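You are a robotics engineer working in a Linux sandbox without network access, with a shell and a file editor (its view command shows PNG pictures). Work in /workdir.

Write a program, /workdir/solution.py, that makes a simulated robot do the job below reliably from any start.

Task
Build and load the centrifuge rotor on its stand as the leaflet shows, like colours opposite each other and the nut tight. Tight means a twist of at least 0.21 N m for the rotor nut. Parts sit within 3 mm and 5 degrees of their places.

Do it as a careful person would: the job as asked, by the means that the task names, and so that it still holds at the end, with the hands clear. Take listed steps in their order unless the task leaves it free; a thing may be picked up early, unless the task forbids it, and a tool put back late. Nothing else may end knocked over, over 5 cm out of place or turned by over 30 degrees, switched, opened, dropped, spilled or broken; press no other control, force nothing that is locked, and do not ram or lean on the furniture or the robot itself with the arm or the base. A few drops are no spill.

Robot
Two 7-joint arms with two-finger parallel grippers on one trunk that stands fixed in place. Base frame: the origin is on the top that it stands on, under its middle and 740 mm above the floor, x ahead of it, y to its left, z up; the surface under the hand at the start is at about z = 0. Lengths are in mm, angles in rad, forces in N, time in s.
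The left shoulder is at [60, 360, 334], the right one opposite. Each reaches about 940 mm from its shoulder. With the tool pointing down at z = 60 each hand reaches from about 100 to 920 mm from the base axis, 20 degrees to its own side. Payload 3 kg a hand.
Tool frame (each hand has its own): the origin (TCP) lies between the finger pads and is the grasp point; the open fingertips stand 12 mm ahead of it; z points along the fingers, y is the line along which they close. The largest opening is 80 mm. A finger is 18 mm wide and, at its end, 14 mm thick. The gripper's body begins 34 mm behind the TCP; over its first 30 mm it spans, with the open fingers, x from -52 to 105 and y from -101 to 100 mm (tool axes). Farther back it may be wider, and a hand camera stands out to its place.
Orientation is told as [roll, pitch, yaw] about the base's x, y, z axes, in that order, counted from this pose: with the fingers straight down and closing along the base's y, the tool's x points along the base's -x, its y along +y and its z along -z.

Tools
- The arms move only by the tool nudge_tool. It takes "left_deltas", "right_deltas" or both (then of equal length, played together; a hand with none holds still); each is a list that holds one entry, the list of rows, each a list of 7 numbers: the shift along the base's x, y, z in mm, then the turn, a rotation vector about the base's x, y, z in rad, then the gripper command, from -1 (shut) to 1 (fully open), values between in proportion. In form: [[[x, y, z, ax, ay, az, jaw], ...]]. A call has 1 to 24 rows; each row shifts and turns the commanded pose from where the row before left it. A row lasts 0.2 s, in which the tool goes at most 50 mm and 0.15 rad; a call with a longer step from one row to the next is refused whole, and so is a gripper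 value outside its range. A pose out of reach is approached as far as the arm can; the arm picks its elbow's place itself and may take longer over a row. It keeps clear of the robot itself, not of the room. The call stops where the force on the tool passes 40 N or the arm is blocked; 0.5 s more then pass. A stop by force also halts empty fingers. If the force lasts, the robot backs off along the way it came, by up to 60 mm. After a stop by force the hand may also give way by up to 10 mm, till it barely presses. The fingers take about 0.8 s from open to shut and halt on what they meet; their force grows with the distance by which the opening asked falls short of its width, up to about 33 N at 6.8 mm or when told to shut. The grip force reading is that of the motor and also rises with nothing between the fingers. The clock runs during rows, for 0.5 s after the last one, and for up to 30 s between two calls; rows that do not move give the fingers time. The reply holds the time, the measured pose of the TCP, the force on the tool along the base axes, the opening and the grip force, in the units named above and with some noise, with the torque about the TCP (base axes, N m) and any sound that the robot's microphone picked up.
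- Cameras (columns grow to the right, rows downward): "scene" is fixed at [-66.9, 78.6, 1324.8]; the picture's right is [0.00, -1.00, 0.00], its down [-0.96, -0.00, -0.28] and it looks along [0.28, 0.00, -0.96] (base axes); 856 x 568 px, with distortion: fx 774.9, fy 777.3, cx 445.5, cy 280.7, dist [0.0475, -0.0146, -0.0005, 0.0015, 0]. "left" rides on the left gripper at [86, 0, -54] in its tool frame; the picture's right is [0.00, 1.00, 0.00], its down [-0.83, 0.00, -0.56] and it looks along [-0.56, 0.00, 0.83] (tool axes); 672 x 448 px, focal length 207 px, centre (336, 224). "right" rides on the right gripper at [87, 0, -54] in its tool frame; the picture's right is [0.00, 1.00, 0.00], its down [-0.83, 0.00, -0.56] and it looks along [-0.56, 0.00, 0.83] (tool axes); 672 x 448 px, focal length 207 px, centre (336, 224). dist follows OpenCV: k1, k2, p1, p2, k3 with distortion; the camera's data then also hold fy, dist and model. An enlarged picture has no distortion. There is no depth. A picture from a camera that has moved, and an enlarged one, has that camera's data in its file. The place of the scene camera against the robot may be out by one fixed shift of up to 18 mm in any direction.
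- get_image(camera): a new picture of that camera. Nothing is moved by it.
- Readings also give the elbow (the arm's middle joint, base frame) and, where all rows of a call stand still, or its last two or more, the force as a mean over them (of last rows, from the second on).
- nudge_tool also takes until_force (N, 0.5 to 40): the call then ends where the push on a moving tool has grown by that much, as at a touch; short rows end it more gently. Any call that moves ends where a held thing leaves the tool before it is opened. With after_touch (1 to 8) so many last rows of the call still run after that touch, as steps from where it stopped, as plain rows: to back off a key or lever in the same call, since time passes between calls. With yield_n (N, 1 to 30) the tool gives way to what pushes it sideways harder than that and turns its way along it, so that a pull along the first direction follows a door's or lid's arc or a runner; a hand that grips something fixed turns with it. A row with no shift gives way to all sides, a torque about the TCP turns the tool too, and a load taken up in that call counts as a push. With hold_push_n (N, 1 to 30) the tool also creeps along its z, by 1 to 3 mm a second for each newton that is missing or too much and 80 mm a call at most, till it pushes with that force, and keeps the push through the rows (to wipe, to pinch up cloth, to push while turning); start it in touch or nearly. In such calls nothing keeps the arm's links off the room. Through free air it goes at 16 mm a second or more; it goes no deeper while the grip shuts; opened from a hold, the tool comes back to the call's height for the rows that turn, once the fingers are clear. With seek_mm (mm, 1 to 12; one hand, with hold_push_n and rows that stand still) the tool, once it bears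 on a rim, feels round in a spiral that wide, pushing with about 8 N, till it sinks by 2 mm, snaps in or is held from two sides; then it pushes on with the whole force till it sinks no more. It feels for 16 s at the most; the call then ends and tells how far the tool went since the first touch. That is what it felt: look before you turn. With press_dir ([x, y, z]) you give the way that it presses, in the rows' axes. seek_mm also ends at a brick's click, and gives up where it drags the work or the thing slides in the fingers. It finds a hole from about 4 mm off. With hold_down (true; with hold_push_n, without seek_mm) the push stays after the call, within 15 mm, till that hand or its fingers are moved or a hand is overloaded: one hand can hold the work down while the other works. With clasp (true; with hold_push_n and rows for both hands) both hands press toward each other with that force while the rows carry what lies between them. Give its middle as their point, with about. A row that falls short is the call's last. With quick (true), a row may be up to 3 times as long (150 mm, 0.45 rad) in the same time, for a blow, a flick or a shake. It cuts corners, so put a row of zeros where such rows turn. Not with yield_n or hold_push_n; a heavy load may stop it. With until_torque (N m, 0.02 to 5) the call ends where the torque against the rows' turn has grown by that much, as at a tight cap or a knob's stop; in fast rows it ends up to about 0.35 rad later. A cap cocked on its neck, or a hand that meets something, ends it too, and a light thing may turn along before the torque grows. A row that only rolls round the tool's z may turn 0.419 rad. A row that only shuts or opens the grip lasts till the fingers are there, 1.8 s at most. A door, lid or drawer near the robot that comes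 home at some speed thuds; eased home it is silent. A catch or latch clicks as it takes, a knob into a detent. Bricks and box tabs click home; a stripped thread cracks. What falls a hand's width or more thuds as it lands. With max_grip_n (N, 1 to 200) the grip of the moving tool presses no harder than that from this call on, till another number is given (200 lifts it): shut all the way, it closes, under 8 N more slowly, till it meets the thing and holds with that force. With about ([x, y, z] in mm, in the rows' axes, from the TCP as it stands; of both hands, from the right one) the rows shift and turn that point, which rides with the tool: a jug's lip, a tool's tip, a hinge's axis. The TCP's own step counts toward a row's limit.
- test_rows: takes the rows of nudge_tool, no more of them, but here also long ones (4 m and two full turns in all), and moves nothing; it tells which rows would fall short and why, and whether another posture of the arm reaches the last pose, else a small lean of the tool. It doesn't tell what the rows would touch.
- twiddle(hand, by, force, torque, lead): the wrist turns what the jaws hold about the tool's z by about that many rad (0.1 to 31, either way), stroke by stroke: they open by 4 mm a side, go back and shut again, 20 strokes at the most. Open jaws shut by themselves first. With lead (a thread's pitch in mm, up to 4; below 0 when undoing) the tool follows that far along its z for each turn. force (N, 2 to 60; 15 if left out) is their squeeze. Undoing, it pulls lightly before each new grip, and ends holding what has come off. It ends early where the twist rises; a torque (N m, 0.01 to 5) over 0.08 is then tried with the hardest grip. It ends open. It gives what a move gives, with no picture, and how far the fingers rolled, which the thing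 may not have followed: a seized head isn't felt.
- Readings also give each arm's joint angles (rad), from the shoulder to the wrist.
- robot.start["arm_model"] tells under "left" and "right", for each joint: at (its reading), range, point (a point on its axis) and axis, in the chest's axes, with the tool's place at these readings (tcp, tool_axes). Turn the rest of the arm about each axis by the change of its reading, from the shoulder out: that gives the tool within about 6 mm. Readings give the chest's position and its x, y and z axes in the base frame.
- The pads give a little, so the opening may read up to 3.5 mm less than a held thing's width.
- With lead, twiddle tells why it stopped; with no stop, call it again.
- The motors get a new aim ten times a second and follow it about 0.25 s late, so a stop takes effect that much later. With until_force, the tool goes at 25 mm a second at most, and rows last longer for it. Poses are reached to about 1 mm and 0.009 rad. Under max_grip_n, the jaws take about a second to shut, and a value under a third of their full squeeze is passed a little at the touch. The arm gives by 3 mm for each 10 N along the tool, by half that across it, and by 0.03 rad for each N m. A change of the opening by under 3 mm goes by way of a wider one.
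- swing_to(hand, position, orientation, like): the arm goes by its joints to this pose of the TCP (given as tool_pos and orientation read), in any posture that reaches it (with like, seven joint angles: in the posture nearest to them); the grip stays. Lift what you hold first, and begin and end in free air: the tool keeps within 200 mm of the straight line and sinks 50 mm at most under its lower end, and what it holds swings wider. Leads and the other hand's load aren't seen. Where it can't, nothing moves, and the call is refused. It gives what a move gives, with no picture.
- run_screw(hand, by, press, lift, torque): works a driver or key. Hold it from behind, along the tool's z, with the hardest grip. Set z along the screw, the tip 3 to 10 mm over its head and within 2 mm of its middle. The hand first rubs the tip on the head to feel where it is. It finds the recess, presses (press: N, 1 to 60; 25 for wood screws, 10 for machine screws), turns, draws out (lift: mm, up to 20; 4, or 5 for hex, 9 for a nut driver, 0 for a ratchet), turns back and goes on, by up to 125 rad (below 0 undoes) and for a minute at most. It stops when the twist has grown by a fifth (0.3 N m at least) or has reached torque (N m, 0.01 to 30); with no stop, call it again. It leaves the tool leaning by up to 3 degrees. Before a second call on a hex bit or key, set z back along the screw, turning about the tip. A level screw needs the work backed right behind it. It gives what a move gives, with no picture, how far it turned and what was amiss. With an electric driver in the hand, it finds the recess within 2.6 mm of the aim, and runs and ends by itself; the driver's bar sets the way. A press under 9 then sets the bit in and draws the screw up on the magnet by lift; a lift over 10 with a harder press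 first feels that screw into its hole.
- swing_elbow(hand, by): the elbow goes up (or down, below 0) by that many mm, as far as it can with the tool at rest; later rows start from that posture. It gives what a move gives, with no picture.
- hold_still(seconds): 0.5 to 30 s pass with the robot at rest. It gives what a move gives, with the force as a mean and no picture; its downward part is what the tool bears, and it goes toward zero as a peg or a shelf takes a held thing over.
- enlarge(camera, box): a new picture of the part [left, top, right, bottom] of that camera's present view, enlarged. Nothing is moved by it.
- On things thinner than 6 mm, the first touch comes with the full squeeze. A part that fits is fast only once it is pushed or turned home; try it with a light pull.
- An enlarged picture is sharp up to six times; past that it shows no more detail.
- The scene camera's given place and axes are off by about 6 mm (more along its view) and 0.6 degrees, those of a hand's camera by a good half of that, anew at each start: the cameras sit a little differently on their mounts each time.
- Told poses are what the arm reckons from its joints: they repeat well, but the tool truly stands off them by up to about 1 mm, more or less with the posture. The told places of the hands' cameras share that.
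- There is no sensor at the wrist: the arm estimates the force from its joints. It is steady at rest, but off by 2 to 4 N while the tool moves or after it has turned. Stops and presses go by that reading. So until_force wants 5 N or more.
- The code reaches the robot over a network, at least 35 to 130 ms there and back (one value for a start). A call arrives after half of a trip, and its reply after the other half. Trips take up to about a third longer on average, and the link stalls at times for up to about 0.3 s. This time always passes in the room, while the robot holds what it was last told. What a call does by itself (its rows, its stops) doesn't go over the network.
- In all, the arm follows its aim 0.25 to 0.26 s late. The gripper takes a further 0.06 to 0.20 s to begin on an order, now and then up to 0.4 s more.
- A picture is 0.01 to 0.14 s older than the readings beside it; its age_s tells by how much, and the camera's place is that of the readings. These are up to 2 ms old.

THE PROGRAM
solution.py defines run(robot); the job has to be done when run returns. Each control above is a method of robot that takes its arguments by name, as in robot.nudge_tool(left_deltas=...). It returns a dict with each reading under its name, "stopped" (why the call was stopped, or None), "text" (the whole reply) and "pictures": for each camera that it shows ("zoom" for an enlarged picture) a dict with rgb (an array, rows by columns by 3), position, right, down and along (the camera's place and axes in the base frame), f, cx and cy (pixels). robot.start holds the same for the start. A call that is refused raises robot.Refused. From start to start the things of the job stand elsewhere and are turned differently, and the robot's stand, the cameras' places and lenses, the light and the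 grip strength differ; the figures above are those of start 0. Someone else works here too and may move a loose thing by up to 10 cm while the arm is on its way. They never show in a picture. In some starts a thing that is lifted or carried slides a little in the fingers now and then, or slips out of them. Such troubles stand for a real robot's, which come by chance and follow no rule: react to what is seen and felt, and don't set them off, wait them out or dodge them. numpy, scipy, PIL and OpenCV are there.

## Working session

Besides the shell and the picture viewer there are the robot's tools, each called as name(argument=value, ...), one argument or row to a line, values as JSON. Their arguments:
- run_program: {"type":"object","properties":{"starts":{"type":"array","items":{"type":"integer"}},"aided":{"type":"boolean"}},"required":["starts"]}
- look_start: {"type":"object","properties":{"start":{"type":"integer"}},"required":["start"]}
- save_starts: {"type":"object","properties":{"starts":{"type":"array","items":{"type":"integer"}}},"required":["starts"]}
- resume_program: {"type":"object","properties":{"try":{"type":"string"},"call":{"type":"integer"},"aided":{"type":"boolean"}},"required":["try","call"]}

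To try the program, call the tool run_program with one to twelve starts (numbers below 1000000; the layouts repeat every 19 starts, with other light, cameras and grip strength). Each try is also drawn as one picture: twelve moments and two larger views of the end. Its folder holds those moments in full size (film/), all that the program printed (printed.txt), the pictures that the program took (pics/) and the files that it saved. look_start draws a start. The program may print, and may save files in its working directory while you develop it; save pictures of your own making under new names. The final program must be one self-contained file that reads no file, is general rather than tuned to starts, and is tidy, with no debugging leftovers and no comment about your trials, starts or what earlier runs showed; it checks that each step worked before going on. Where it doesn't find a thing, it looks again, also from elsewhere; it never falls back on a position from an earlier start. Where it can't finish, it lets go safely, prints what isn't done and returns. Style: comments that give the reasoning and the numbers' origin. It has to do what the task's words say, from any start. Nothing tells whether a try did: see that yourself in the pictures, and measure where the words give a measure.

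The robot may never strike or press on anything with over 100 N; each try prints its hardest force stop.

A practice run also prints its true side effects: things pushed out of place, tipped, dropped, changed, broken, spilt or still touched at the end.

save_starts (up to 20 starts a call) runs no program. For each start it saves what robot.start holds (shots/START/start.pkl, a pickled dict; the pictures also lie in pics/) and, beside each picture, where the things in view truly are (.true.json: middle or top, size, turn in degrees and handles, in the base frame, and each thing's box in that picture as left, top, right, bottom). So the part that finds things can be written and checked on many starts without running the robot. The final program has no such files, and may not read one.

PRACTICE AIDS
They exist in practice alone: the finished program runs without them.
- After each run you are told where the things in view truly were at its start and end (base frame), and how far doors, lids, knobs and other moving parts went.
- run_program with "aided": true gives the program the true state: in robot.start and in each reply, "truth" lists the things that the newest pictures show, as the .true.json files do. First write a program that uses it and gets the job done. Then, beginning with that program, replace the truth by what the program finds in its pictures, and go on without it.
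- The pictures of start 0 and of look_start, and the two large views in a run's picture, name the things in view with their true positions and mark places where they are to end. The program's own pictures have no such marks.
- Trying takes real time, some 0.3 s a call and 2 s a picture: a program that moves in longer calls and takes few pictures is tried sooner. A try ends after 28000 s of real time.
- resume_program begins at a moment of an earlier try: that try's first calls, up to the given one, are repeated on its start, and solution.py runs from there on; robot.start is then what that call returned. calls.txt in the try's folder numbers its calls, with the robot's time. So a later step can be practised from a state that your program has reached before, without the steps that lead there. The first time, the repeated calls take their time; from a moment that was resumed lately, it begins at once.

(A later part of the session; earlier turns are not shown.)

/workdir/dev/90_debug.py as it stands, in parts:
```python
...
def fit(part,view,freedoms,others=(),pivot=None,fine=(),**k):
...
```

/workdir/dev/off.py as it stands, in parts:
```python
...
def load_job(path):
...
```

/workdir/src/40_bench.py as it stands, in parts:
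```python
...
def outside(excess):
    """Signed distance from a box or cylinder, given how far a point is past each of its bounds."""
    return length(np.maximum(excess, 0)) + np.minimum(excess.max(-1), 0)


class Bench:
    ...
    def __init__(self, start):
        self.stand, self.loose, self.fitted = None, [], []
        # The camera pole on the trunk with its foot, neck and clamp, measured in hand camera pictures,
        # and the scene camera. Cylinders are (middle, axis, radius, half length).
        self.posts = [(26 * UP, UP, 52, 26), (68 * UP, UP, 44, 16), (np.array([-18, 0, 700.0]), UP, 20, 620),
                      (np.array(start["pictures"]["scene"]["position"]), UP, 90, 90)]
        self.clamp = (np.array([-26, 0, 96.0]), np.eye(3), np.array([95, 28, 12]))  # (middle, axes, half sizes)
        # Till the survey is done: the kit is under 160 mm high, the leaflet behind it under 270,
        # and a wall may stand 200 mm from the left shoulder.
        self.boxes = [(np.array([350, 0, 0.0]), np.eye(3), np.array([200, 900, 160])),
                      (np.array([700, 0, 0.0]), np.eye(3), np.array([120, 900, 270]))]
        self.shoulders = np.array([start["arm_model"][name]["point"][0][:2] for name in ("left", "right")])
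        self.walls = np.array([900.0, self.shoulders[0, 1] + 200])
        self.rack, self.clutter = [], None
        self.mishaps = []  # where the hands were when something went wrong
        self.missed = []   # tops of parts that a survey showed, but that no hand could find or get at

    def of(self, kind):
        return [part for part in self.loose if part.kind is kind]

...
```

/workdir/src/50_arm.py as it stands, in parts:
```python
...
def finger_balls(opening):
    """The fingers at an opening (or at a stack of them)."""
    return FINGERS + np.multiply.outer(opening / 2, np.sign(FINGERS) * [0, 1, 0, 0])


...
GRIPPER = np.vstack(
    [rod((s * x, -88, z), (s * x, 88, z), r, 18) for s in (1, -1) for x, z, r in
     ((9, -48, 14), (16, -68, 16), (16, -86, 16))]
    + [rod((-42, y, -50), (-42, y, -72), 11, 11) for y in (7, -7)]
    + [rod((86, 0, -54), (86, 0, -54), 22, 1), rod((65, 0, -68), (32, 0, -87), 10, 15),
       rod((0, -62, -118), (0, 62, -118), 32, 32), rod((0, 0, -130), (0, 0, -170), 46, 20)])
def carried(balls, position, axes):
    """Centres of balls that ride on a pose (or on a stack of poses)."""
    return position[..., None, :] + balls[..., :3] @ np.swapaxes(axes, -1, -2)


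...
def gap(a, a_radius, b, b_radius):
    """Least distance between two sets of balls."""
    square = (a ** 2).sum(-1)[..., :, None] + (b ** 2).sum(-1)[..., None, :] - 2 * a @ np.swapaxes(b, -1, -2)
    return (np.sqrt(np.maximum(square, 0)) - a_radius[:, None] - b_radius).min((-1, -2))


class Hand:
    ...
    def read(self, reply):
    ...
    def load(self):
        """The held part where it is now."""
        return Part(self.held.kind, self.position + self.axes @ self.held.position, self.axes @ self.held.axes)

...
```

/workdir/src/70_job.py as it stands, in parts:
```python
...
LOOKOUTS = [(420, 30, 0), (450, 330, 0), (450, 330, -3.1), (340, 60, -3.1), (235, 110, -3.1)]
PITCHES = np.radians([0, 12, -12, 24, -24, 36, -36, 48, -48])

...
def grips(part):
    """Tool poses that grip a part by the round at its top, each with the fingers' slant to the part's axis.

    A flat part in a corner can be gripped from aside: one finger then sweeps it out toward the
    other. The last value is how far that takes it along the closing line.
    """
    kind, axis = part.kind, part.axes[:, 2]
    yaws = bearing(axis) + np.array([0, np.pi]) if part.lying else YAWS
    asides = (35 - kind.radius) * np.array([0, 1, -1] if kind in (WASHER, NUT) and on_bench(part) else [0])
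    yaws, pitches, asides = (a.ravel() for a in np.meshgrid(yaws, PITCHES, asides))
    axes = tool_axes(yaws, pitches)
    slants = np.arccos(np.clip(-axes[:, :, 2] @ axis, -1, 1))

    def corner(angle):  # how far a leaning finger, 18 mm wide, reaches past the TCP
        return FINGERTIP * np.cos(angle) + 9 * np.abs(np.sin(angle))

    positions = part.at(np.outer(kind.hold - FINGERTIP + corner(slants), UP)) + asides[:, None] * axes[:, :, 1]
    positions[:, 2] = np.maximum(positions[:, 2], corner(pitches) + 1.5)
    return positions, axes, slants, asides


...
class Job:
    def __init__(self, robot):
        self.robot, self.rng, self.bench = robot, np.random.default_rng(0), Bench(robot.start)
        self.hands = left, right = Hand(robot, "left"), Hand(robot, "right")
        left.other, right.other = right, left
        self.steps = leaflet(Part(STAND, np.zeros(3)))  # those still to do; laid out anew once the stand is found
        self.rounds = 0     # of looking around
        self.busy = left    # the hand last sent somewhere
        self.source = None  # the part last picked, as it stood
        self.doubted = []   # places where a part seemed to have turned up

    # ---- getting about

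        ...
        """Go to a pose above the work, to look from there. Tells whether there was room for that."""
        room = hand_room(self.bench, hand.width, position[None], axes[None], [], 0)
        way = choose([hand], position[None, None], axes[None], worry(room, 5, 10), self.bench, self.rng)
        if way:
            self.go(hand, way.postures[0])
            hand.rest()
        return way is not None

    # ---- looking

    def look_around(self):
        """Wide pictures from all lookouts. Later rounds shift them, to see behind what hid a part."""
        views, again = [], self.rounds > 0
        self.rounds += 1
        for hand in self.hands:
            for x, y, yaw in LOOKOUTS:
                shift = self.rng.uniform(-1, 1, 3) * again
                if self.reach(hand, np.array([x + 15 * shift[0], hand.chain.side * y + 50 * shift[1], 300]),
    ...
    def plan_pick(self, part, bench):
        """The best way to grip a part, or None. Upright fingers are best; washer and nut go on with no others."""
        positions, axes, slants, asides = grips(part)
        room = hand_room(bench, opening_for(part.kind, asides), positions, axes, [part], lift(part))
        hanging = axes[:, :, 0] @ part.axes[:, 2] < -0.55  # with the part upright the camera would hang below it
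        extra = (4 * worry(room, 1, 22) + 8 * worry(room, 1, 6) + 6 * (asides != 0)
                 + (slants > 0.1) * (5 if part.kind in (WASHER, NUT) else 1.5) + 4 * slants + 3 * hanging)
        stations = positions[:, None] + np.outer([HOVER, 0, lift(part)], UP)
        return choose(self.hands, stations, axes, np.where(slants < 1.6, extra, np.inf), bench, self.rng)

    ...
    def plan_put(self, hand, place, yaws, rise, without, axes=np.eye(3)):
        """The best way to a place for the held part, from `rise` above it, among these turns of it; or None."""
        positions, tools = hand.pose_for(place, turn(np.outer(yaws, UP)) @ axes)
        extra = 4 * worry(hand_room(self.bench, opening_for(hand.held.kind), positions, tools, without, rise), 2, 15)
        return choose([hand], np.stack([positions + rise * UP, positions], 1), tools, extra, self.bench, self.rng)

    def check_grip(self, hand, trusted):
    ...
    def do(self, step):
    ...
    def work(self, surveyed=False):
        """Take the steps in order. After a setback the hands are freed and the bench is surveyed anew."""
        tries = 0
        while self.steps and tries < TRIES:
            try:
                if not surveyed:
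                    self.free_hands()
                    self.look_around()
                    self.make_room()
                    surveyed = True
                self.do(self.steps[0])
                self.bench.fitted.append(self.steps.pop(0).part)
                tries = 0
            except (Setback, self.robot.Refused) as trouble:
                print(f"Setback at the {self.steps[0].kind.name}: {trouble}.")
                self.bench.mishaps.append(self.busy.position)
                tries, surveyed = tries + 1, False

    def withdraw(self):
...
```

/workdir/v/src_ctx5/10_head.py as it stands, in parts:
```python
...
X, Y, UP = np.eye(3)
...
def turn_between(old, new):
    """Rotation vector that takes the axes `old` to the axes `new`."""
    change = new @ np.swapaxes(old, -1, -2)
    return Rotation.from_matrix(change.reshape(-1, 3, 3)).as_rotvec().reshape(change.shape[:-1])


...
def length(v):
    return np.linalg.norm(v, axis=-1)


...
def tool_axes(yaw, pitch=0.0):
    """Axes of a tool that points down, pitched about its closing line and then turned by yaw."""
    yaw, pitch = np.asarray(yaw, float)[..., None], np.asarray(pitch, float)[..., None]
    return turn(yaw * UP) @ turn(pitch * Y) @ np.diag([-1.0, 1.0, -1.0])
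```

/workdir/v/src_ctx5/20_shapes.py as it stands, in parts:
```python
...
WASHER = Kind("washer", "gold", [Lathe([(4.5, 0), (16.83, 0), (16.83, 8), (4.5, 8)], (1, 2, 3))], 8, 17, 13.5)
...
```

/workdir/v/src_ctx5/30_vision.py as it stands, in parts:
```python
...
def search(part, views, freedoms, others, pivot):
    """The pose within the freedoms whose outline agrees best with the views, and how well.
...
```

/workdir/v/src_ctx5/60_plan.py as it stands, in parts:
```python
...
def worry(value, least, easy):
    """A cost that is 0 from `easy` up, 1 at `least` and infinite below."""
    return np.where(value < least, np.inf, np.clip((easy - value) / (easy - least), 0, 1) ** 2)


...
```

resume_program(
  try="031_start53",
  call=103,
)

```text
start 53: the program ran to its end; ended at 174 s after 135 calls; force stops 0; side effects: none; picture: runs/035_start53/film.png
truly, at the start (base frame, mm): rotor yoke middle [305.0, 163.0, 14.0], turned -90.0 degrees; clamp washer middle [86.0, 16.0, 4.0], turned 13.0 degrees; rotor bucket middle [80.0, -135.0, 43.0], turned 157.0 degrees; tube adapter middle [268.0, -167.0, 23.0], turned -161.0 degrees; rotor bucket middle [268.0, -382.0, 43.0], turned -124.0 degrees; tube adapter middle [159.0, -83.0, 23.0], turned 38.0 degrees; rotor bucket middle [364.0, -169.0, 43.0], turned -142.0 degrees; tube adapter middle [312.0, -274.0, 23.0], turned -161.0 degrees; rotor bucket middle [495.0, -237.0, 43.0], turned -86.0 degrees; tube adapter middle [202.0, -224.0, 23.0], turned -42.0 degrees; purple-capped tube middle [392.0, 294.0, 64.0], turned -98.0 degrees; purple-capped tube middle [398.0, 342.0, 64.0], turned -98.0 degrees; rotor nut middle [138.0, 118.0, 8.0], turned 125.0 degrees; leaflet middle [579.0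, 34.0, 133.0], turned -90.0 degrees; carton of wipes middle [595.0, -390.0, 38.0], turned -90.0 degrees; carton of seals middle [480.0, -395.0, 20.0], turned -90.0 degrees
truly, at the end (base frame, mm): rotor yoke middle [315.0, -10.0, 114.0], turned -90.0 degrees; clamp washer middle [86.0, 16.0, 4.0], turned 13.0 degrees; rotor bucket middle [80.0, -135.0, 43.0], turned 157.0 degrees; tube adapter middle [268.0, -167.0, 23.0], turned -161.0 degrees; tube adapter middle [159.0, -83.0, 23.0], turned 38.0 degrees; rotor bucket middle [364.0, -169.0, 43.0], turned -142.0 degrees; rotor bucket middle [495.0, -237.0, 43.0], turned -86.0 degrees; tube adapter middle [202.0, -224.0, 23.0], turned -42.0 degrees; purple-capped tube middle [392.0, 294.0, 64.0], turned -98.0 degrees; purple-capped tube middle [398.0, 342.0, 64.0], turned -98.0 degrees; rotor nut middle [138.0, 118.0, 8.0], turned 125.0 degrees; rotor stand middle [315.0, -10.0, 73.0], turned -90.0 degrees; leaflet middle [579.0, 34.0, 133.0], turned -90.0 degrees; tube stand middle [395.0, 318.0, 33.0], turned -98.0 degrees
ide   0 every row is in reach
-13.7 yaw  -15 pitch  48 aside -18 every row is in reach
-13.7 yaw  -30 pitch  48 aside -18  row 9, 10, 11, 12, 13, 14 (row 9: the arm would meet the robot's body; short by 6.0 mm and 0.0 rad; another posture)
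-13.7 yaw   45 pitch  48 aside  18 every row is in reach
-13.7 yaw   30 pitch  48 aside  18 every row is in reach
-13.7 yaw   60 pitch  48 aside  18  row 7, 8, 9, 10, 11, 12, 13, 14 (row 7: the arm would meet the robot's body; short by 4.0 mm and 0.0 rad; another posture)
-13.8 yaw   75 pitch  20 aside   0  row 7, 8, 9, 10, 11, 12, 13, 14 (row 7: the arm would meet the robot's body; short by 7.0 mm and 0.0 rad; no clear posture reaches the last pose from here)
-13.8 yaw  255 pitch -20 aside   0  row 7, 8, 9, 10, 11, 12, 13, 14 (row 7: the arm would meet the robot's body; short by 7.0 mm and 0.0 rad; no clear posture reaches the last pose from here)
-13.9 yaw  -45 pitch  28 aside -18  row 7, 8, 9, 10, 11, 12, 13, 14 (row 7: the arm would meet the robot's body; short by 7.0 mm and 0.0 rad; no clear posture reaches the last pose from here)
-14.3 yaw  195 pitch -24 aside -18 every row is in reach
-14.3 yaw   75 pitch  36 aside   0  row 7, 8, 9, 10, 11, 12, 13, 14 (row 7: the arm would meet the robot's body; short by 7.0 mm and 0.0 rad; no clear posture reaches the last pose from here)
-14.4 yaw  255 pitch -28 aside  18  row 8, 9, 10, 11, 12, 13, 14 (row 8: the arm would meet the robot's body; short by 7.0 mm and 0.0 rad; no clear posture reaches the last pose from here; it does with the tool turned by [0.052, 0.227, -0.122] rad about the base axes)
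-14.4 yaw  240 pitch -28 aside   0  row 8, 9, 10, 11, 12, 13, 14 (row 8: the arm would meet the robot's body; short by 7.0 mm and 0.0 rad; another posture)
-14.4 yaw  -45 pitch  24 aside  18  row 8, 9, 10, 11, 12, 13, 14 (row 8: the arm would meet the robot's body; short by 6.0 mm and 0.0 rad; another posture)
-14.4 yaw  135 pitch -24 aside -18  row 8, 9, 10, 11, 12, 13, 14 (row 8: the arm would meet the robot's body; short by 6.0 mm and 0.0 rad; another posture)
-14.4 yaw  -60 pitch  42 aside  18  row 7, 8, 9, 10, 11, 12, 13, 14 (row 7: the arm would meet the robot's body; short by 4.0 mm and 0.0 rad; no clear posture reaches the last pose from here; it does with the tool turned by [-0.105, 0.175, 0.175] rad about the base axes)
-14.6 yaw  -30 pitch  36 aside   0  row 9, 10, 11, 12, 13, 14 (row 9: the arm would meet the robot's body; short by 7.0 mm and 0.0 rad; another posture)
```

```bash
cd /workdir && sed -e 's/row [0-9, ]* (row/(row/; s/the arm would meet//; s/short by[^;]*;//; s/; it does with.*//' runs/035_start53/printed.txt | cut -c1-110 | head -100
```

```text
  3.3 yaw   60 pitch  48 aside -18  (row 9:  the robot's body;  another posture)
  1.6 yaw  225 pitch -28 aside  18 every row is in reach
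  0.9 yaw  225 pitch -24 aside  18 every row is in reach
  0.7 yaw  -30 pitch  36 aside  18 every row is in reach
  0.3 yaw   75 pitch  48 aside -18  (row 8:  the robot's body;  another posture)
 -0.7 yaw   75 pitch  42 aside -18  (row 8:  the robot's body;  another posture)
 -2.0 yaw  -15 pitch  24 aside  18 every row is in reach
 -2.0 yaw  -30 pitch  32 aside  18 every row is in reach
 -2.3 yaw   60 pitch  42 aside -18  (row 9:  the robot's body;  another posture)
 -2.7 yaw   75 pitch  36 aside -18  (row 8:  the robot's body;  no clear posture reaches the last pose from he
 -2.7 yaw   45 pitch  48 aside -18 every row is in reach
 -3.2 yaw   75 pitch  32 aside -18  (row 8:  the robot's body;  no clear posture reaches the last pose from he
 -3.4 yaw  -30 pitch  42 aside  18 every row is in reach
 -3.5 yaw  -15 pitch  20 aside  18 every row is in reach
 -3.5 yaw  -15 pitch  28 aside  18 every row is in reach
 -3.6 yaw  -45 pitch  42 aside  18  (row 8:  the robot's body;  another posture)
 -3.8 yaw  225 pitch -20 aside  18 every row is in reach
 -4.0 yaw  165 pitch -28 aside -18 every row is in reach
 -4.1 yaw  210 pitch -24 aside  18 every row is in reach
 -4.3 yaw  240 pitch -24 aside  18  (row 8:  the robot's body;  another posture)
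 -4.3 yaw  210 pitch -28 aside  18 every row is in reach
 -4.7 yaw  150 pitch -28 aside -18 every row is in reach
 -4.7 yaw  -30 pitch  28 aside  18 every row is in reach
 -5.1 yaw  -15 pitch  32 aside  18 every row is in reach
 -5.2 yaw  -45 pitch  48 aside  18  (row 9:  the robot's body;  another posture)
 -5.5 yaw  195 pitch -28 aside  18 every row is in reach
 -6.2 yaw   75 pitch  28 aside -18  (row 8:  the robot's body;  no clear posture reaches the last pose from he
 -6.6 yaw  -15 pitch  36 aside  18 every row is in reach
 -6.8 yaw  -45 pitch  36 aside  18  (row 8:  the robot's body;  another posture)
 -6.9 yaw  165 pitch -24 aside -18 every row is in reach
 -7.0 yaw   75 pitch  48 aside   0  (row 7:  the robot's body;  no clear posture reaches the last pose from he
 -7.1 yaw  165 pitch -20 aside -18 every row is in reach
 -7.1 yaw  -45 pitch  36 aside   0  (row 7:  the robot's body;  no clear posture reaches the last pose from he
 -7.3 yaw   60 pitch  24 aside -18  (row 8:  the robot's body;  another posture)
 -7.6 yaw  180 pitch -28 aside -18 every row is in reach
 -7.6 yaw  180 pitch -28 aside  18 every row is in reach
 -7.6 yaw  180 pitch -28 aside   0 every row is in reach
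 -7.8 yaw  255 pitch -28 aside   0  (row 7:  the robot's body;  no clear posture reaches the last pose from he
 -7.8 yaw  150 pitch -24 aside -18 every row is in reach
 -7.8 yaw  -30 pitch  24 aside  18 every row is in reach
 -7.9 yaw  210 pitch -20 aside  18 every row is in reach
 -8.0 yaw  240 pitch -28 aside  18  (row 9:  the robot's body;  another posture)
 -8.0 yaw  -15 pitch  42 aside  18 every row is in reach
 -8.1 yaw   60 pitch  36 aside -18  (row 9:  the robot's body;  another posture)
 -8.3 yaw   30 pitch  48 aside -18 every row is in reach
 -8.6 yaw  195 pitch -24 aside  18 every row is in reach
 -8.6 yaw  225 pitch -28 aside   0 every row is in reach
 -8.8 yaw  240 pitch -20 aside  18  (row 8:  the robot's body;  another posture)
 -8.8 yaw   60 pitch  20 aside -18  (row 8:  the robot's body;  another posture)
 -9.0 yaw  165 pitch -28 aside   0 every row is in reach
 -9.0 yaw  195 pitch -28 aside   0 every row is in reach
 -9.0 yaw  -45 pitch  32 aside  18  (row 8:  the robot's body;  another posture)
 -9.1 yaw  240 pitch -24 aside   0  (row 8:  the robot's body;  no clear posture reaches the last pose from he
 -9.2 yaw   45 pitch  20 aside -18 every row is in reach
 -9.3 yaw  -30 pitch  28 aside   0  (row 9:  the robot's body;  another posture)
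 -9.3 yaw  150 pitch -28 aside   0  (row 8:  the robot's body;  another posture)
 -9.3 yaw  210 pitch -28 aside   0 every row is in reach
 -9.3 yaw  -45 pitch  32 aside   0  (row 7:  the robot's body;  no clear posture reaches the last pose from he
 -9.5 yaw  165 pitch -12 aside -18 every row is in reach
 -9.5 yaw  -30 pitch  24 aside   0  (row 8:  the robot's body;  another posture)
 -9.7 yaw   75 pitch  24 aside -18  (row 8:  the robot's body;  no clear posture reaches the last pose from he
 -9.7 yaw  255 pitch -24 aside  18  (row 8:  the robot's body;  no clear posture reaches the last pose from he
 -9.8 yaw  -15 pitch  12 aside  18 every row is in reach
 -9.8 yaw  255 pitch -24 aside   0  (row 6:  the robot's body;  no clear posture reaches the last pose from he
-10.0 yaw  195 pitch -28 aside -18 every row is in reach
-10.2 yaw  -30 pitch  20 aside   0 every row is in reach
-10.2 yaw   45 pitch  42 aside -18 every row is in reach
-10.3 yaw   60 pitch  48 aside   0  (row 8:  the robot's body;  another posture)
-10.4 yaw   75 pitch  42 aside   0  (row 7:  the robot's body;  no clear posture reaches the last pose from he
-10.5 yaw  150 pitch -20 aside -18 every row is in reach
-10.5 yaw  -30 pitch  20 aside  18 every row is in reach
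-10.6 yaw   60 pitch  28 aside -18  (row 9:  the robot's body;  another posture)
-11.0 yaw   90 pitch  48 aside -18  (row 7:  the robot's body;  no clear posture reaches the last pose from he
-11.0 yaw   60 pitch  32 aside -18  (row 9:  the robot's body;  another posture)
-11.1 yaw   75 pitch  24 aside   0  (row 7:  the robot's body;  no clear posture reaches the last pose from he
-11.2 yaw  240 pitch -20 aside   0  (row 8:  the robot's body;  no clear posture reaches the last pose from he
-11.3 yaw  210 pitch -28 aside -18 every row is in reach
-11.3 yaw  -45 pitch  28 aside  18  (row 8:  the robot's body;  another posture)
-11.3 yaw  135 pitch -28 aside -18  (row 8:  the robot's body;  another posture)
-11.6 yaw  -45 pitch  28 aside   0  (row 7:  the robot's body;  no clear posture reaches the last pose from he
-11.7 yaw  225 pitch -24 aside   0 every row is in reach
-11.8 yaw    0 pitch  48 aside  18 every row is in reach
-11.8 yaw  -30 pitch  32 aside   0  (row 9:  the robot's body;  another posture)
-11.9 yaw  -30 pitch  48 aside  18 every row is in reach
-12.0 yaw  180 pitch -20 aside -18 every row is in reach
-12.0 yaw  180 pitch -12 aside -18 every row is in reach
-12.0 yaw  180 pitch -24 aside -18 every row is in reach
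-12.0 yaw   60 pitch  20 aside   0  (row 8:  the robot's body;  no clear posture reaches the last pose from he
-12.0 yaw  180 pitch -24 aside  18 every row is in reach
-12.0 yaw  180 pitch -24 aside   0 every row is in reach
-12.2 yaw  -45 pitch  42 aside   0  (row 7:  the robot's body;  no clear posture reaches the last pose from he
-12.2 yaw   45 pitch  12 aside -18 every row is in reach
-12.2 yaw  225 pitch -12 aside  18 every row is in reach
-12.3 yaw   90 pitch  48 aside   0  (row 3:  the other arm;  no clear posture reaches the last pose from here)
-12.3 yaw  -60 pitch  48 aside  18  (row 7:  the robot's body;  no clear posture reaches the last pose from he
-12.5 yaw  -45 pitch  48 aside   0  (row 7:  the robot's body;  no clear posture reaches the last pose from he
-12.5 yaw   45 pitch  48 aside   0 every row is in reach
-12.7 yaw  -60 pitch  48 aside   0  (row 4:  the robot's body;  no clear posture reaches the last pose from he
-12.8 yaw  195 pitch -20 aside  18 every row is in reach
-13.1 yaw  150 pitch -24 aside   0  (row 8:  the robot's body;  another posture)
```

```bash
cd /workdir && cat > /tmp/p7.py <<'E'
exec(open('/workdir/dev/off.py').read())
import re
job=load_job('runs/031_start53/state_103.pkl'); b=job.bench
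w=b.of(WASHER)[0]; w.position[:2]=86,16
good=[];bad=[]
for l in open('/workdir/runs/035_start53/printed.txt'):
    m=re.match(r'\s*(\S+) yaw\s+(\S+) pitch\s+(\S+) aside\s+(\S+)\s+(.*)',l)
    if not m: continue
    yaw,pitch,a=np.radians(float(m.group(2))),np.radians(float(m.group(3))),float(m.group(4)); ax=tool_axes(yaw,pitch)
    c=12*np.cos(pitch)+9*abs(np.sin(pitch)); p=np.array([86,16,c+1.5])+a*ax[:,1]; B=np.vstack([GRIPPER,finger_balls(80. if a else 50.)])
    k=re.search(r'\(row (\d+): the arm would meet the robot',m.group(5))
    if 'every' in m.group(5): good+=[(carried(B,p+h*UP,ax),B) for h in range(0,61,12)]
    elif k and int(k.group(1))>4: bad.append((carried(B,p+(60-6*(int(k.group(1))-4))*UP,ax),B)); good.append((carried(B,p+(60-6*(int(k.group(1))-5))*UP,ax),B))
for o in pickle.load(open('/workdir/runs/034_start53/probe.pkl','rb')):
    m=re.search(r'\(row (\d+): (.*?);',o['text']); ax=tool_axes(o['yaw'],o['pitch']); B=np.vstack([GRIPPER,finger_balls(o['op'])])
    if not m: good.append((carried(B,o['p0']-66*o['d'],ax),B))
    elif 'body' in m.group(2) and int(m.group(1))>14: bad.append((carried(B,o['p0']-3*o['d']*(int(m.group(1))-2),ax),B))
print(len(good),len(bad))
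G=np.array([g for g,_ in good]); Bd=np.array([g for g,_ in bad]); r=good[0][1][:,3]
def d(C,x,r0,z0,z1): return (outside(np.stack([np.hypot(C[...,0]-x,C[...,1])-r0,np.abs(C[...,2]-(z0+z1)/2)-(z1-z0)/2],-1))-r).min(-1)
res=[]
for x in (-20,-10,0,10,20):
  for r0 in (0,20,35,50):
    for z1 in (20,40,50,60,70,85,100,120,400):
        g,bb=d(G,x,r0,0,z1),d(Bd,x,r0,0,z1)
        e=[((g<t).mean()+(bb>t).mean(),t) for t in np.arange(-10,80,1.)]; res.append((*min(e),x,r0,z1,np.percentile(g,[1,5]).round(),np.percentile(bb,[5,50,80,95]).round()))
for q in sorted(res,key=lambda q:q[0])[:10]: print(q)
print('model now',np.percentile(d(Bd,0,52,0,52),[50,90,100]),np.percentile(d(G,0,52,0,52),[0,5,10]))
for yaw,pitch,a in ((225,-24,18),(225,-28,18),(-30,36,18),(-15,24,18),(210,-24,18)):
    ax=tool_axes(np.radians(yaw),np.radians(pitch)); c=12*np.cos(np.radians(pitch))+9*abs(np.sin(np.radians(pitch))); p=np.array([86,16,c+1.5])+a*ax[:,1]; B=np.vstack([GRIPPER,finger_balls(80.)])
    C=np.array([carried(B,p+h*UP,ax) for h in range(0,46,6)]); g=b.gap(C[:,:len(GRIPPER),None],GRIPPER[:,3:4],[w]); o=np.argsort(g.min(0))[:4]
    print(yaw,pitch,[(B[i].round().tolist(),C[g[:,i].argmin(),i].round().tolist(),g[:,i].min().round(1)) for i in o],'foot',d(C,0,52,0,52).min().round(1))
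E
python3 /tmp/p7.py
```

```text
662 98
(np.float64(0.32076576854306676), np.float64(-10.0), 20, 50, 60, array([-14., -12.]), array([-18., -12., -10.,  10.]))
(np.float64(0.33207965965842534), np.float64(5.0), 20, 35, 50, array([-1.,  1.]), array([-5.,  1.,  5., 24.]))
(np.float64(0.33365188975892474), np.float64(15.0), 10, 35, 40, array([11., 14.]), array([ 8., 13., 16., 37.]))
(np.float64(0.33929342129601087), np.float64(0.0), 10, 50, 50, array([-3., -2.]), array([-8., -3.,  0., 22.]))
(np.float64(0.355601455083544), np.float64(10.0), 0, 50, 40, array([ 8., 10.]), array([ 3.,  9., 13., 32.]))
(np.float64(0.37964732720882916), np.float64(20.0), 20, 20, 50, array([ 7., 11.]), array([ 7., 15., 20., 36.]))
(np.float64(0.38880325544114924), np.float64(9.0), 20, 35, 40, array([5., 6.]), array([ 1.,  7., 13., 32.]))
(np.float64(0.3966644059436464), np.float64(30.0), 10, 20, 40, array([20., 24.]), array([17., 26., 30., 47.]))
(np.float64(0.3970343424378815), np.float64(22.0), 20, 20, 40, array([14., 18.]), array([12., 19., 21., 40.]))
(np.float64(0.39737345089093035), np.float64(0.0), 10, 50, 60, array([-12.,  -9.]), array([-15.,  -6.,  -1.,  13.]))
model now [ 2.13580835 13.85927222 66.17992888] [-7.27516603  0.43572262  2.50388224]
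225 -24 [([-16.0, -35.0, -68.0, 16.0], [83.0, 37.0, 85.0], np.float64(0.9)), ([-42.0, -7.0, -50.0, 11.0], [81.0, -5.0, 85.0], np.float64(1.0)), ([-9.0, -35.0, -48.0, 14.0], [82.0, 36.0, 88.0], np.float64(1.2)), ([-42.0, -7.0, -61.0, 11.0], [84.0, -1.0, 89.0], np.float64(4.2))] foot 11.4
225 -28 [([86.0, 0.0, -54.0, 22.0], [170.0, 75.0, 24.0], np.float64(1.6)), ([-42.0, -7.0, -50.0, 11.0], [84.0, -1.0, 86.0], np.float64(4.2)), ([-9.0, -35.0, -48.0, 14.0], [84.0, 38.0, 87.0], np.float64(4.4)), ([-16.0, -35.0, -68.0, 16.0], [86.0, 41.0, 90.0], np.float64(5.6))] foot 11.2
-30 36 [([86.0, 0.0, -54.0, 22.0], [62.0, 51.0, 111.0], np.float64(0.7)), ([9.0, -70.0, -48.0, 14.0], [78.0, -40.0, 85.0], np.float64(0.8)), ([9.0, -53.0, -48.0, 14.0], [87.0, -25.0, 85.0], np.float64(3.7)), ([16.0, -70.0, -68.0, 16.0], [83.0, -43.0, 87.0], np.float64(4.6))] foot 8.2
-15 24 [([86.0, 0.0, -54.0, 22.0], [36.0, 48.0, 100.0], np.float64(-2.0)), ([54.0, 0.0, -74.0, 10.0], [72.0, 38.0, 106.0], np.float64(0.8)), ([16.0, -70.0, -68.0, 16.0], [85.0, -38.0, 85.0], np.float64(2.9)), ([9.0, -70.0, -48.0, 14.0], [83.0, -38.0, 88.0], np.float64(3.2))] foot 15.7
210 -24 [([-42.0, -7.0, -50.0, 11.0], [76.0, -3.0, 85.0], np.float64(-4.1)), ([9.0, 88.0, -48.0, 14.0], [163.0, -62.0, 56.0], np.float64(-3.3)), ([-42.0, -7.0, -61.0, 11.0], [80.0, -0.0, 89.0], np.float64(-0.2)), ([-42.0, 7.0, -50.0, 11.0], [83.0, -15.0, 85.0], np.float64(2.9))] foot 18.7
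```

```bash
cd /workdir && python3 - <<'E'
def sub(f,a,b):
    s=open(f).read(); assert s.count(a)==1,(f,a,s.count(a)); open(f,'w').write(s.replace(a,b))
sub('src/40_bench.py','''        # and the scene camera. Cylinders are (middle, axis, radius, half length).
        self.posts = [(26 * UP, UP, 52, 26), (68 * UP, UP, 44, 16),''','''        # and the scene camera. The foot has the 8 mm added by which the robot shuns it.
        # Cylinders are (middle, axis, radius, half length).
        self.posts = [(28 * UP, UP, 59, 28), (68 * UP, UP, 44, 16),''')
J='src/70_job.py'
sub(J,"PITCHES = np.radians([0, 12, -12, 24, -24, 36, -36, 48, -48])","PITCHES = np.radians([0, 13, -13, 26, -26, 37, -37, 48, -48])  # past 26 one way or 48 the other, the gripper meets the bench")
sub(J,"asides = (35 - kind.radius)","asides = (36 - kind.radius)")
sub(J,"extra = (4 * worry(room, 1, 22) + 8 * worry(room, 1, 6) + 6 * (asides != 0)","extra = (4 * worry(room, 0, 22) + 8 * worry(room, 0, 6) + 6 * (asides != 0) + self.shyness(positions, axes)")
sub(J,"without, rise), 2, 15)\n","without, rise), 2, 15)\n        extra += self.shyness(positions, tools)\n")
sub(J,"        self.doubted = []   # places where a part seemed to have turned up\n","        self.doubted = []   # places where a part seemed to have turned up\n        self.failed = []    # poses of the tool at setbacks\n")
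sub(J,'''    # ---- looking
''','''    def shyness(self, positions, axes):
        """A cost for poses like those in which something went wrong, so that the next try differs."""
        return sum(10.0 * (length(positions - place) < 120) * (length(turn_between(tool, axes)) < 0.3)
                   for place, tool in self.failed)

    # ---- looking
''')
sub(J,"                self.bench.mishaps.append(self.busy.position)\n","                self.bench.mishaps.append(self.busy.position)\n                self.failed.append((self.busy.position, self.busy.axes))\n")
E
python3 /tmp/p5.py; cat > /tmp/exp.py <<'E'
def _experiment(job):
    job.do(job.steps[0]); job.bench.fitted.append(job.steps.pop(0).part)
    job.do(job.steps[0])
E
./res.sh runs/031_start53/state_103.pkl /tmp/exp.py
```

```text
15 washer [86. 16.  0.] right yaw -135 lean 26 camz -0.44 cost 19.1 q [ 0.17  0.59  1.07  2.55 -0.44  0.77 -2.27] aside 19 room [3.] 3s
15 bucket [  80. -135.    0.] left yaw -30 lean 26 camz 0.44 cost 3.9 q [0.66 0.42 0.78 2.21 0.08 0.91 0.85] aside 0.0 room [30.4] 2s
15 red adapter [159. -83.   0.] left yaw -165 lean 0 camz -0.00 cost 1.1 q [ 0.41  0.35  0.85  2.52 -0.61  0.46 -1.1 ] aside 0.0 room [22.2] 1s
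15 nut [138. 118.   0.] right yaw -255 lean 0 camz -0.00 cost 1.2 q [ 0.54  0.53  0.77  2.38 -0.81  0.51  0.15] aside 0 room [30.4] 2s
1 washer [90. 62.  0.] right yaw -180 lean 13 camz -0.22 cost 11.0 q [ 0.22  0.63  1.02  2.56 -0.81  0.45 -1.2 ] aside 0 room [3.9] 3s
1 red adapter [   9. -133.    0.] left yaw -135 lean 26 camz 0.44 cost 5.0 q [ 2.72  0.74 -0.99  2.11  0.41  1.03 -0.9 ] aside 0.0 room [31.5] 2s
1 bucket [164.  -4.   0.] right yaw 45 lean 0 camz 0.00 cost 0.9 q [ 1.29 -0.1   0.    2.82 -0.    0.42  0.5 ] aside 0.0 room [30.7] 0s
1 red adapter [  96. -159.    0.] left yaw -30 lean 0 camz 0.00 cost 2.1 q [ 0.32  0.83  1.15  2.24 -1.09  0.85  1.69] aside 0.0 room [27.5] 2s
9 red adapter [ 139. -105.    0.] left yaw -105 lean 0 camz -0.00 cost 1.3 q [ 0.3   0.51  1.01  2.43 -0.84  0.59  0.15] aside 0.0 room [23.6] 2s
9 bucket [97. -1.  0.] left yaw -180 lean 0 camz 0.00 cost 2.0 q [-0.48  0.36  1.79  2.8  -0.72  0.54 -1.17] aside 0.0 room [18.] 3s
16 red adapter [120. 104.   0.] right yaw -270 lean 0 camz 0.00 cost 1.6 q [ 0.18  0.67  1.16  2.42 -1.04  0.72  0.58] aside 0.0 room [21.5] 2s
16 bucket [173. -15.   0.] right yaw 60 lean 0 camz -0.00 cost 0.4 q [ 1.25 -0.12 -0.    2.84  0.    0.41  0.21] aside 0.0 room [21.7] 0s
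16 red adapter [ 90. -45.   0.] left yaw -15 lean 26 camz 0.44 cost 7.3 q [ 0.06  0.57  1.19  2.57 -0.25  0.63  1.22] aside 0.0 room [4.7] 1s
16 red adapter [  26. -126.    0.] left yaw -30 lean 37 camz 0.60 cost 4.7 q [1.02 0.47 0.47 2.17 0.38 0.97 0.68] aside 0.0 room [24.2] 2s
12 bucket [104. -65.   0.] left yaw -195 lean 0 camz 0.00 cost 1.9 q [-0.09  0.62  1.44  2.56 -0.99  0.76 -1.25] aside 0.0 room [23.9] 2s
14 bucket [106. -54.   0.] right yaw -255 lean 0 camz 0.00 cost 1.8 q [ 1.61 -0.27 -0.24  3.01 -0.17  0.41 -0.3 ] aside 0.0 room [23.8] 2s
8 red adapter [  87. -141.    0.] left yaw -150 lean 0 camz 0.00 cost 2.8 q [ 0.21  0.98  1.27  2.28 -1.25  0.99 -0.31] aside 0.0 room [13.9] 2s
13 red adapter [ 119. -141.    0.] left yaw -135 lean 0 camz -0.00 cost 1.5 q [ 0.32  0.68  1.07  2.31 -0.97  0.73 -0.25] aside 0.0 room [24.3] 2s
13 nut [167.  76.   0.] right yaw 75 lean 0 camz 0.00 cost 0.8 q [ 0.76  0.35  0.48  2.53 -0.5   0.34  0.38] aside 0 room [34.] 2s
```

resume_program(
  try="031_start53",
  call=103,
)

```text
start 53: the program ran to its end; ended at 583 s after 85 calls; force stops 0; side effects: none; picture: runs/036_start53/film.png
truly, at the start (base frame, mm): rotor yoke middle [305.0, 163.0, 14.0], turned -90.0 degrees; clamp washer middle [86.0, 16.0, 4.0], turned 13.0 degrees; rotor bucket middle [80.0, -135.0, 43.0], turned 157.0 degrees; tube adapter middle [268.0, -167.0, 23.0], turned -161.0 degrees; rotor bucket middle [268.0, -382.0, 43.0], turned -124.0 degrees; tube adapter middle [159.0, -83.0, 23.0], turned 38.0 degrees; rotor bucket middle [364.0, -169.0, 43.0], turned -142.0 degrees; tube adapter middle [312.0, -274.0, 23.0], turned -161.0 degrees; rotor bucket middle [495.0, -237.0, 43.0], turned -86.0 degrees;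 tube adapter middle [202.0, -224.0, 23.0], turned -42.0 degrees; purple-capped tube middle [392.0, 294.0, 64.0], turned -98.0 degrees; purple-capped tube middle [398.0, 342.0, 64.0], turned -98.0 degrees; rotor nut middle [138.0, 118.0, 8.0], turned 125.0 degrees; leaflet middle [579.0, 34.0, 133.0], turned -90.0 degrees; carton of wipes middle [595.0, -390.0, 38.0], turned -90.0 degrees; carton of seals middle [480.0, -395.0, 20.0], turned -90.0 degrees
truly, at the end (base frame, mm): rotor yoke middle [315.0, -11.0, 114.0], turned -92.0 degrees; clamp washer middle [315.0, -10.0, 132.0], turned 24.0 degrees; rotor bucket middle [80.0, -135.0, 43.0], turned 157.0 degrees; tube adapter middle [268.0, -167.0, 23.0], turned -161.0 degrees; rotor bucket middle [268.0, -382.0, 43.0], turned -124.0 degrees; tube adapter middle [159.0, -83.0, 23.0], turned 38.0 degrees; rotor bucket middle [364.0, -169.0, 43.0], turned -142.0 degrees; tube adapter middle [312.0, -274.0, 23.0], turned -161.0 degrees; rotor bucket middle [495.0, -237.0, 43.0], turned -86.0 degrees; tube adapter middle [202.0, -224.0, 23.0], turned -42.0 degrees; purple-capped tube middle [392.0, 294.0, 64.0], turned -98.0 degrees; purple-capped tube middle [398.0, 342.0, 64.0], turned -98.0 degrees; rotor nut middle [315.0, -11.0, 144.0], turned 58.0 degrees; rotor stand middle [315.0, -11.0, 73.0], turned -92.0 degrees; leaflet middle [579.0, 34.0, 133.0], turned -90.0 degrees; tube stand middle [395.0, 318.0, 33.0], turned -98.0 degrees
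```

```bash
cd /workdir; cut -c1-230 runs/036_start53/log.txt
```

```text
[161] STEP 1 washer call 2
[161] plan_pick washer [86.99, 17.4, 0.0] right yaw -135.0 lean 26.0 cost 17.41 [0.16, 0.6, 1.07, 2.55, -0.46, 0.78, -2.26] cpu 4.22
[172]   fit 1 washer 0.71 top [85.96, 16.64, 8.0] d [-1.03, -0.77, 0.0] turn [0.0, 0.0, 0.0]
[174]   glide right at [100.2, 3.2, 32.6] miss [0.8, -0.0, -0.13] rot [-0.01, 0.01, -0.1] F [2.3, 0.7, -0.8] w 79.9
[175]   glide right at [99.2, 3.1, 16.8] miss [-0.2, -0.1, 0.57] rot [-0.01, 0.01, -0.1] F [2.4, 1.5, -1.6] w 79.9
[178]   glide right at [99.3, 2.9, 61.9] miss [0.2, -0.2, 0.2] rot 0 F [0.6, 1.0, -1.1] w 33.0
[178] plan_put held [7.58, 0.14, 14.89] right yaw -134.68 lean 26.01 cost 0.52 [0.93, 0.14, -0.01, 2.27, 0.06, 1.18, -3.05] cpu 0.06
[178] plan_put held [7.58, 0.14, 14.89] right yaw -104.59 lean 26.01 cost 2.65 [1.27, 0.7, -0.0, 1.73, -0.02, 1.17, -3.17] cpu 0.06
[186]   fit 2 washer 0.5 top [229.94, 182.82, 53.17] d [0.07, -0.02, 1.87] turn [0.0, 0.0, 0.0]
[186]   fit 3 washer 0.68 top [229.24, 180.51, 52.69] d [-0.64, -2.33, -0.61] turn [-0.26, 0.07, 0.0]
[186] check_grip held [5.64, 0.12, 16.51] tilt 25.74 cpu 0.45
[188]   glide right at [230.4, 185.2, 51.3] miss [-0.01, 0.15, -1.02] rot [0.09, -0.18, 0.38] F [0.6, 1.0, -2.1] w 33.0
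[190]   glide right at [230.8, 185.5, 16.9] miss [0.39, 0.45, 1.58] rot [-0.04, -0.2, -0.11] F [-0.9, 0.5, 2.1] w 33.0
[193]   glide right at [230.8, 184.8, 46.1] miss [-0.1, -0.5, 0.5] rot 0 F [-0.5, 0.4, 0.0] w 50.0
[193] put_down [230.0, 183.0, 0.0] cpu 0.79
[193] plan_pick washer [230.0, 183.0, 0.0] right yaw 75.0 lean 0.0 cost 0.0 [1.27, 0.52, 0.0, 2.14, -0.0, 0.48, -0.04] cpu 1.51
[202]   fit 4 washer 0.71 top [230.67, 184.9, 8.0] d [0.67, 1.9, 0.0] turn [0.0, 0.0, 0.0]
[204]   glide right at [231.1, 184.5, 30.5] miss [0.43, -0.4, 0.5] rot [0.08, -0.14, 0.0] F [-1.4, -2.9, 2.4] w 50.0
[206]   glide right at [230.4, 184.3, 13.2] miss [-0.27, -0.6, -0.3] rot [0.1, 0.39, 0.0] F [0.3, 0.9, -0.8] w 50.0
[209]   glide right at [230.3, 185.0, 57.6] miss [-0.1, 0.7, -0.6] rot 0 F [-0.5, 0.9, -0.8] w 33.3
[209] plan_put held [-0.65, -0.2, 13.2] right yaw 59.91 lean 0.4 cost 0.01 [0.94, -0.07, -0.0, 2.61, 0.01, 0.6, -0.12] cpu 0.05
[212]   fit 5 washer 0.48 top [314.76, -9.76, 171.64] d [-0.05, 0.03, 2.04] turn [0.0, 0.0, 0.0]
[212]   fit 6 washer 0.51 top [314.97, -9.36, 171.32] d [0.16, 0.43, -0.28] turn [0.33, -0.19, -0.0]
[212] check_grip held [-0.65, -0.15, 13.16] tilt 0.4 cpu 0.51
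[212]   fit 7 yoke 0.61 top [315.55, -9.59, 127.48] d [0.31, 0.18, -0.52] turn [0.0, 0.0, 0.35]
[215]   glide right at [315.2, -10.3, 168.6] miss [0.02, -0.18, -0.04] rot [0.06, 0.1, 0.13] F [-1.6, 0.4, -0.3] w 33.3
[216]   glide right at [316.0, -10.2, 164.8] miss [0.82, -0.08, 0.16] rot [0.01, -0.33, -0.16] F [0.0, 1.1, -0.9] w 33.3
[217]   glide right at [314.5, -9.9, 161.9] miss [-0.68, 0.22, 0.26] rot [-0.01, 0.21, -0.16] F [-0.5, -0.3, -1.7] w 33.3
[219]   glide right at [315.0, -10.2, 141.1] miss [0.5, -0.3, 1.46] rot 0 F [0.9, -0.2, 5.0] w 33.3
[222]   glide right at [315.0, -10.4, 169.2] miss [0.0, -0.2, -1.8] rot 0 F [0.1, 1.0, 1.6] w 50.3
[222]   fit 8 washer 0.69 top [315.4, -9.64, 135.99] d [0.17, 0.13, -0.01] turn [0.0, 0.0, 0.0]
[222] STEP 2 nut call 43
[222] plan_pick nut [138.85, 117.92, 0.0] right yaw 90.0 lean 0.0 cost 1.19 [0.52, 0.54, 0.78, 2.38, -0.83, 0.51, 0.42] cpu 2.72
[239]   fit 9 nut 0.8 top [137.87, 117.56, 16.0] d [-0.99, -0.37, 0.0] turn [0.0, 0.0, 0.0]
[241]   glide right at [137.2, 118.0, 37.3] miss [-0.67, 0.44, -0.7] rot [0.11, -0.29, 0.01] F [1.1, -0.2, 0.7] w 46.2
[242]   glide right at [137.9, 117.4, 16.3] miss [0.03, -0.16, 0.3] rot [-0.0, 0.23, 0.01] F [-0.7, 0.8, 0.4] w 46.2
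[246]   glide right at [137.8, 117.0, 61.0] miss [-0.2, -0.4, -0.2] rot 0 F [0.2, 0.9, -0.7] w 29.2
[246] plan_put held [-0.16, 0.07, 16.2] right yaw 59.92 lean 0.23 cost 0.54 [0.94, -0.08, -0.0, 2.61, 0.01, 0.61, -0.11] cpu 0.04
[249]   fit 10 nut 0.7 top [315.24, -10.34, 179.62] d [0.07, -0.04, 1.72] turn [0.0, 0.0, 0.0]
[249]   fit 11 nut 0.71 top [315.47, -9.89, 179.29] d [0.31, 0.4, -0.61] turn [0.4, -0.23, -0.0]
[249] check_grip held [-0.16, -0.02, 16.48] tilt 0.23 cpu 0.42
[249]   fit 12 yoke 0.61 top [315.49, -9.87, 127.52] d [0.25, -0.11, -0.48] turn [0.0, 0.0, 0.35]
[252]   glide right at [315.5, -9.4, 172.0] miss [0.05, 0.63, 0.0] rot [-0.07, -0.36, 0.23] F [0.1, 1.0, -0.7] w 29.2
[252]   glide right at [315.6, -10.0, 168.2] miss [0.15, 0.03, 0.2] rot [-0.01, 0.21, -0.4] F [0.4, 1.3, 1.0] w 29.2
[254]   glide right at [315.3, -10.1, 164.9] miss [-0.15, -0.07, -0.1] rot [-0.01, 0.21, 0.12] F [0.3, 2.2, -0.5] w 29.2
[255]   STOP right stopped in row 4 (right hand): the force on the tool changed by as much as was asked; the commanded pose now lies on the row's line, as far along as the tool got [315.1, -10.1, 159.8] F [-0.7, -1.1, 1.0] w 29.2 
[255]   glide right at [315.1, -10.1, 159.8] miss [-0.2, 0.0, 0.3] rot 0 F [-0.7, -1.1, 1.0] w 29.2
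[320]   fit 13 nut 0.74 top [315.03, -9.91, 155.86] d [-0.2, -0.14, 0.02] turn [0.0, 0.0, 0.0]
[321]   glide right at [315.2, -10.1, 155.7] miss [0.0, 0.0, -0.16] rot 0 F [-4.5, -0.7, 2.3] w 45.2
[382]   fit 14 nut 0.77 top [315.12, -10.06, 152.83] d [-0.12, -0.29, -0.05] turn [0.0, 0.0, 0.0]
[384]   glide right at [314.4, -10.3, 153.0] miss [0.1, 0.1, 0.17] rot 0 F [-3.4, -0.2, 1.6] w 45.6
[447]   fit 15 nut 0.72 top [314.95, -9.95, 151.72] d [-0.28, -0.19, -0.28] turn [0.0, 0.0, 0.0]
[449]   glide right at [314.8, -10.3, 152.5] miss [0.0, 0.0, 0.78] rot 0 F [-1.3, -2.2, 1.7] w 44.2
[518]   fit 16 nut 0.78 top [314.62, -10.61, 151.47] d [-0.61, -0.85, -0.53] turn [0.0, 0.0, 0.0]
[519]   glide right at [316.0, -10.7, 151.8] miss [-0.1, 0.0, 0.33] rot 0 F [-5.3, -0.7, 4.3] w 45.6
[580]   STOP right the twist at the wrist rose to the torque asked for [314.8, -10.4, 153.6] F [0.4, -1.3, 1.1] w 44.5 []
[580]   fit 17 nut 0.76 top [314.92, -10.14, 151.37] d [-0.31, -0.37, -0.63] turn [0.0, 0.0, 0.0]
[583]   glide right at [314.8, -10.2, 183.8] miss [0.0, 0.2, 0.2] rot 0 F [-1.0, -0.7, 0.4] w 46.2
[583]   fit 18 nut 0.76 top [314.49, -11.0, 152.41] d [-0.74, -1.23, 0.41] turn [0.0, 0.0, 0.0]
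```

```bash
cd /workdir && for d in runs/0{19,20,21,22,23,31}_*; do echo $d $(awk '/STEP 2 nut/{f=1} /STEP 3/{f=0} f' $d/log.txt | grep -c "fit.* nut") $(awk '/STEP 2 nut/{f=1} /STEP 3/{f=0} f' $d/log.txt | grep "fit.* nut" | sed 's/.*top \[[^,]*,[^,]*, \([0-9.]*\)\].*/\1/' | tr '\n' ' ') "|" $(awk '/STEP 3/{f=1} f' $d/log.txt | grep "fit.* yoke" | sed 's/.*turn \[[^,]*,[^,]*, \([-0-9.]*\)\].*/\1/' | tr '\n' ' '); done; grep -n twiddle runs/036_start53/calls.txt; ls -la --time-style=full-iso runs/036_start53 | awk '{print $7,$9}' | sort | sed -n '2p;$p'; grep -l twiddle runs/*/printed.txt; grep -rl "rolled" runs/*/printed.txt runs/*/log.txt | head
```

```text
runs/019_start19 3 16.0 179.64 152.67 | -0.66 -0.88 -0.84 -0.69
runs/019_start23 3 16.0 179.3 152.91 | -0.04 -0.08 -0.05 -0.02
runs/019_start25 3 16.0 180.84 152.41 | -0.53 -0.54 -0.29 -0.34
runs/020_start19 0 |
runs/021_start19 0 |
runs/022_start20 6 16.0 177.97 155.42 152.26 150.22 151.83 | -1.17 -0.75 -0.74 -0.7
runs/022_start21 6 16.0 179.43 154.87 152.51 151.81 152.22 | -0.09 -0.22 -0.29 -0.15
runs/022_start22 8 16.0 179.19 155.83 152.65 151.28 151.24 150.92 152.28 | -1.82 -1.92 -1.84 -1.65
runs/022_start24 6 16.0 179.57 155.66 152.89 151.7 152.28 | 0.29 0.27 0.1 0.02
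runs/023_start24 0 |
runs/031_start41 6 16.0 179.5 156.03 153.16 151.84 152.68 | 0.03 0.06 0.04 -0.03
runs/031_start48 12 16.0 179.36 61.11 147.47 150.48 145.73 16.0 179.53 155.47 152.79 151.43 151.72 | 0.16 -0.2 -0.19 -0.12
runs/031_start49 6 16.0 179.83 156.23 153.0 151.81 152.54 | -0.73 -0.99 -0.79 -0.91
runs/031_start53 0 |
172:172 319.9 s twiddle
175:175 382.2 s twiddle
178:178 447.4 s twiddle
181:181 517.8 s twiddle
184:184 579.8 s twiddle
00:00:00.000000000 calls.txt
04:46:36.083224925 .
runs/019_start19/printed.txt
runs/019_start23/printed.txt
runs/019_start25/printed.txt
runs/019_start19/log.txt
runs/019_start23/log.txt
runs/019_start25/log.txt
```

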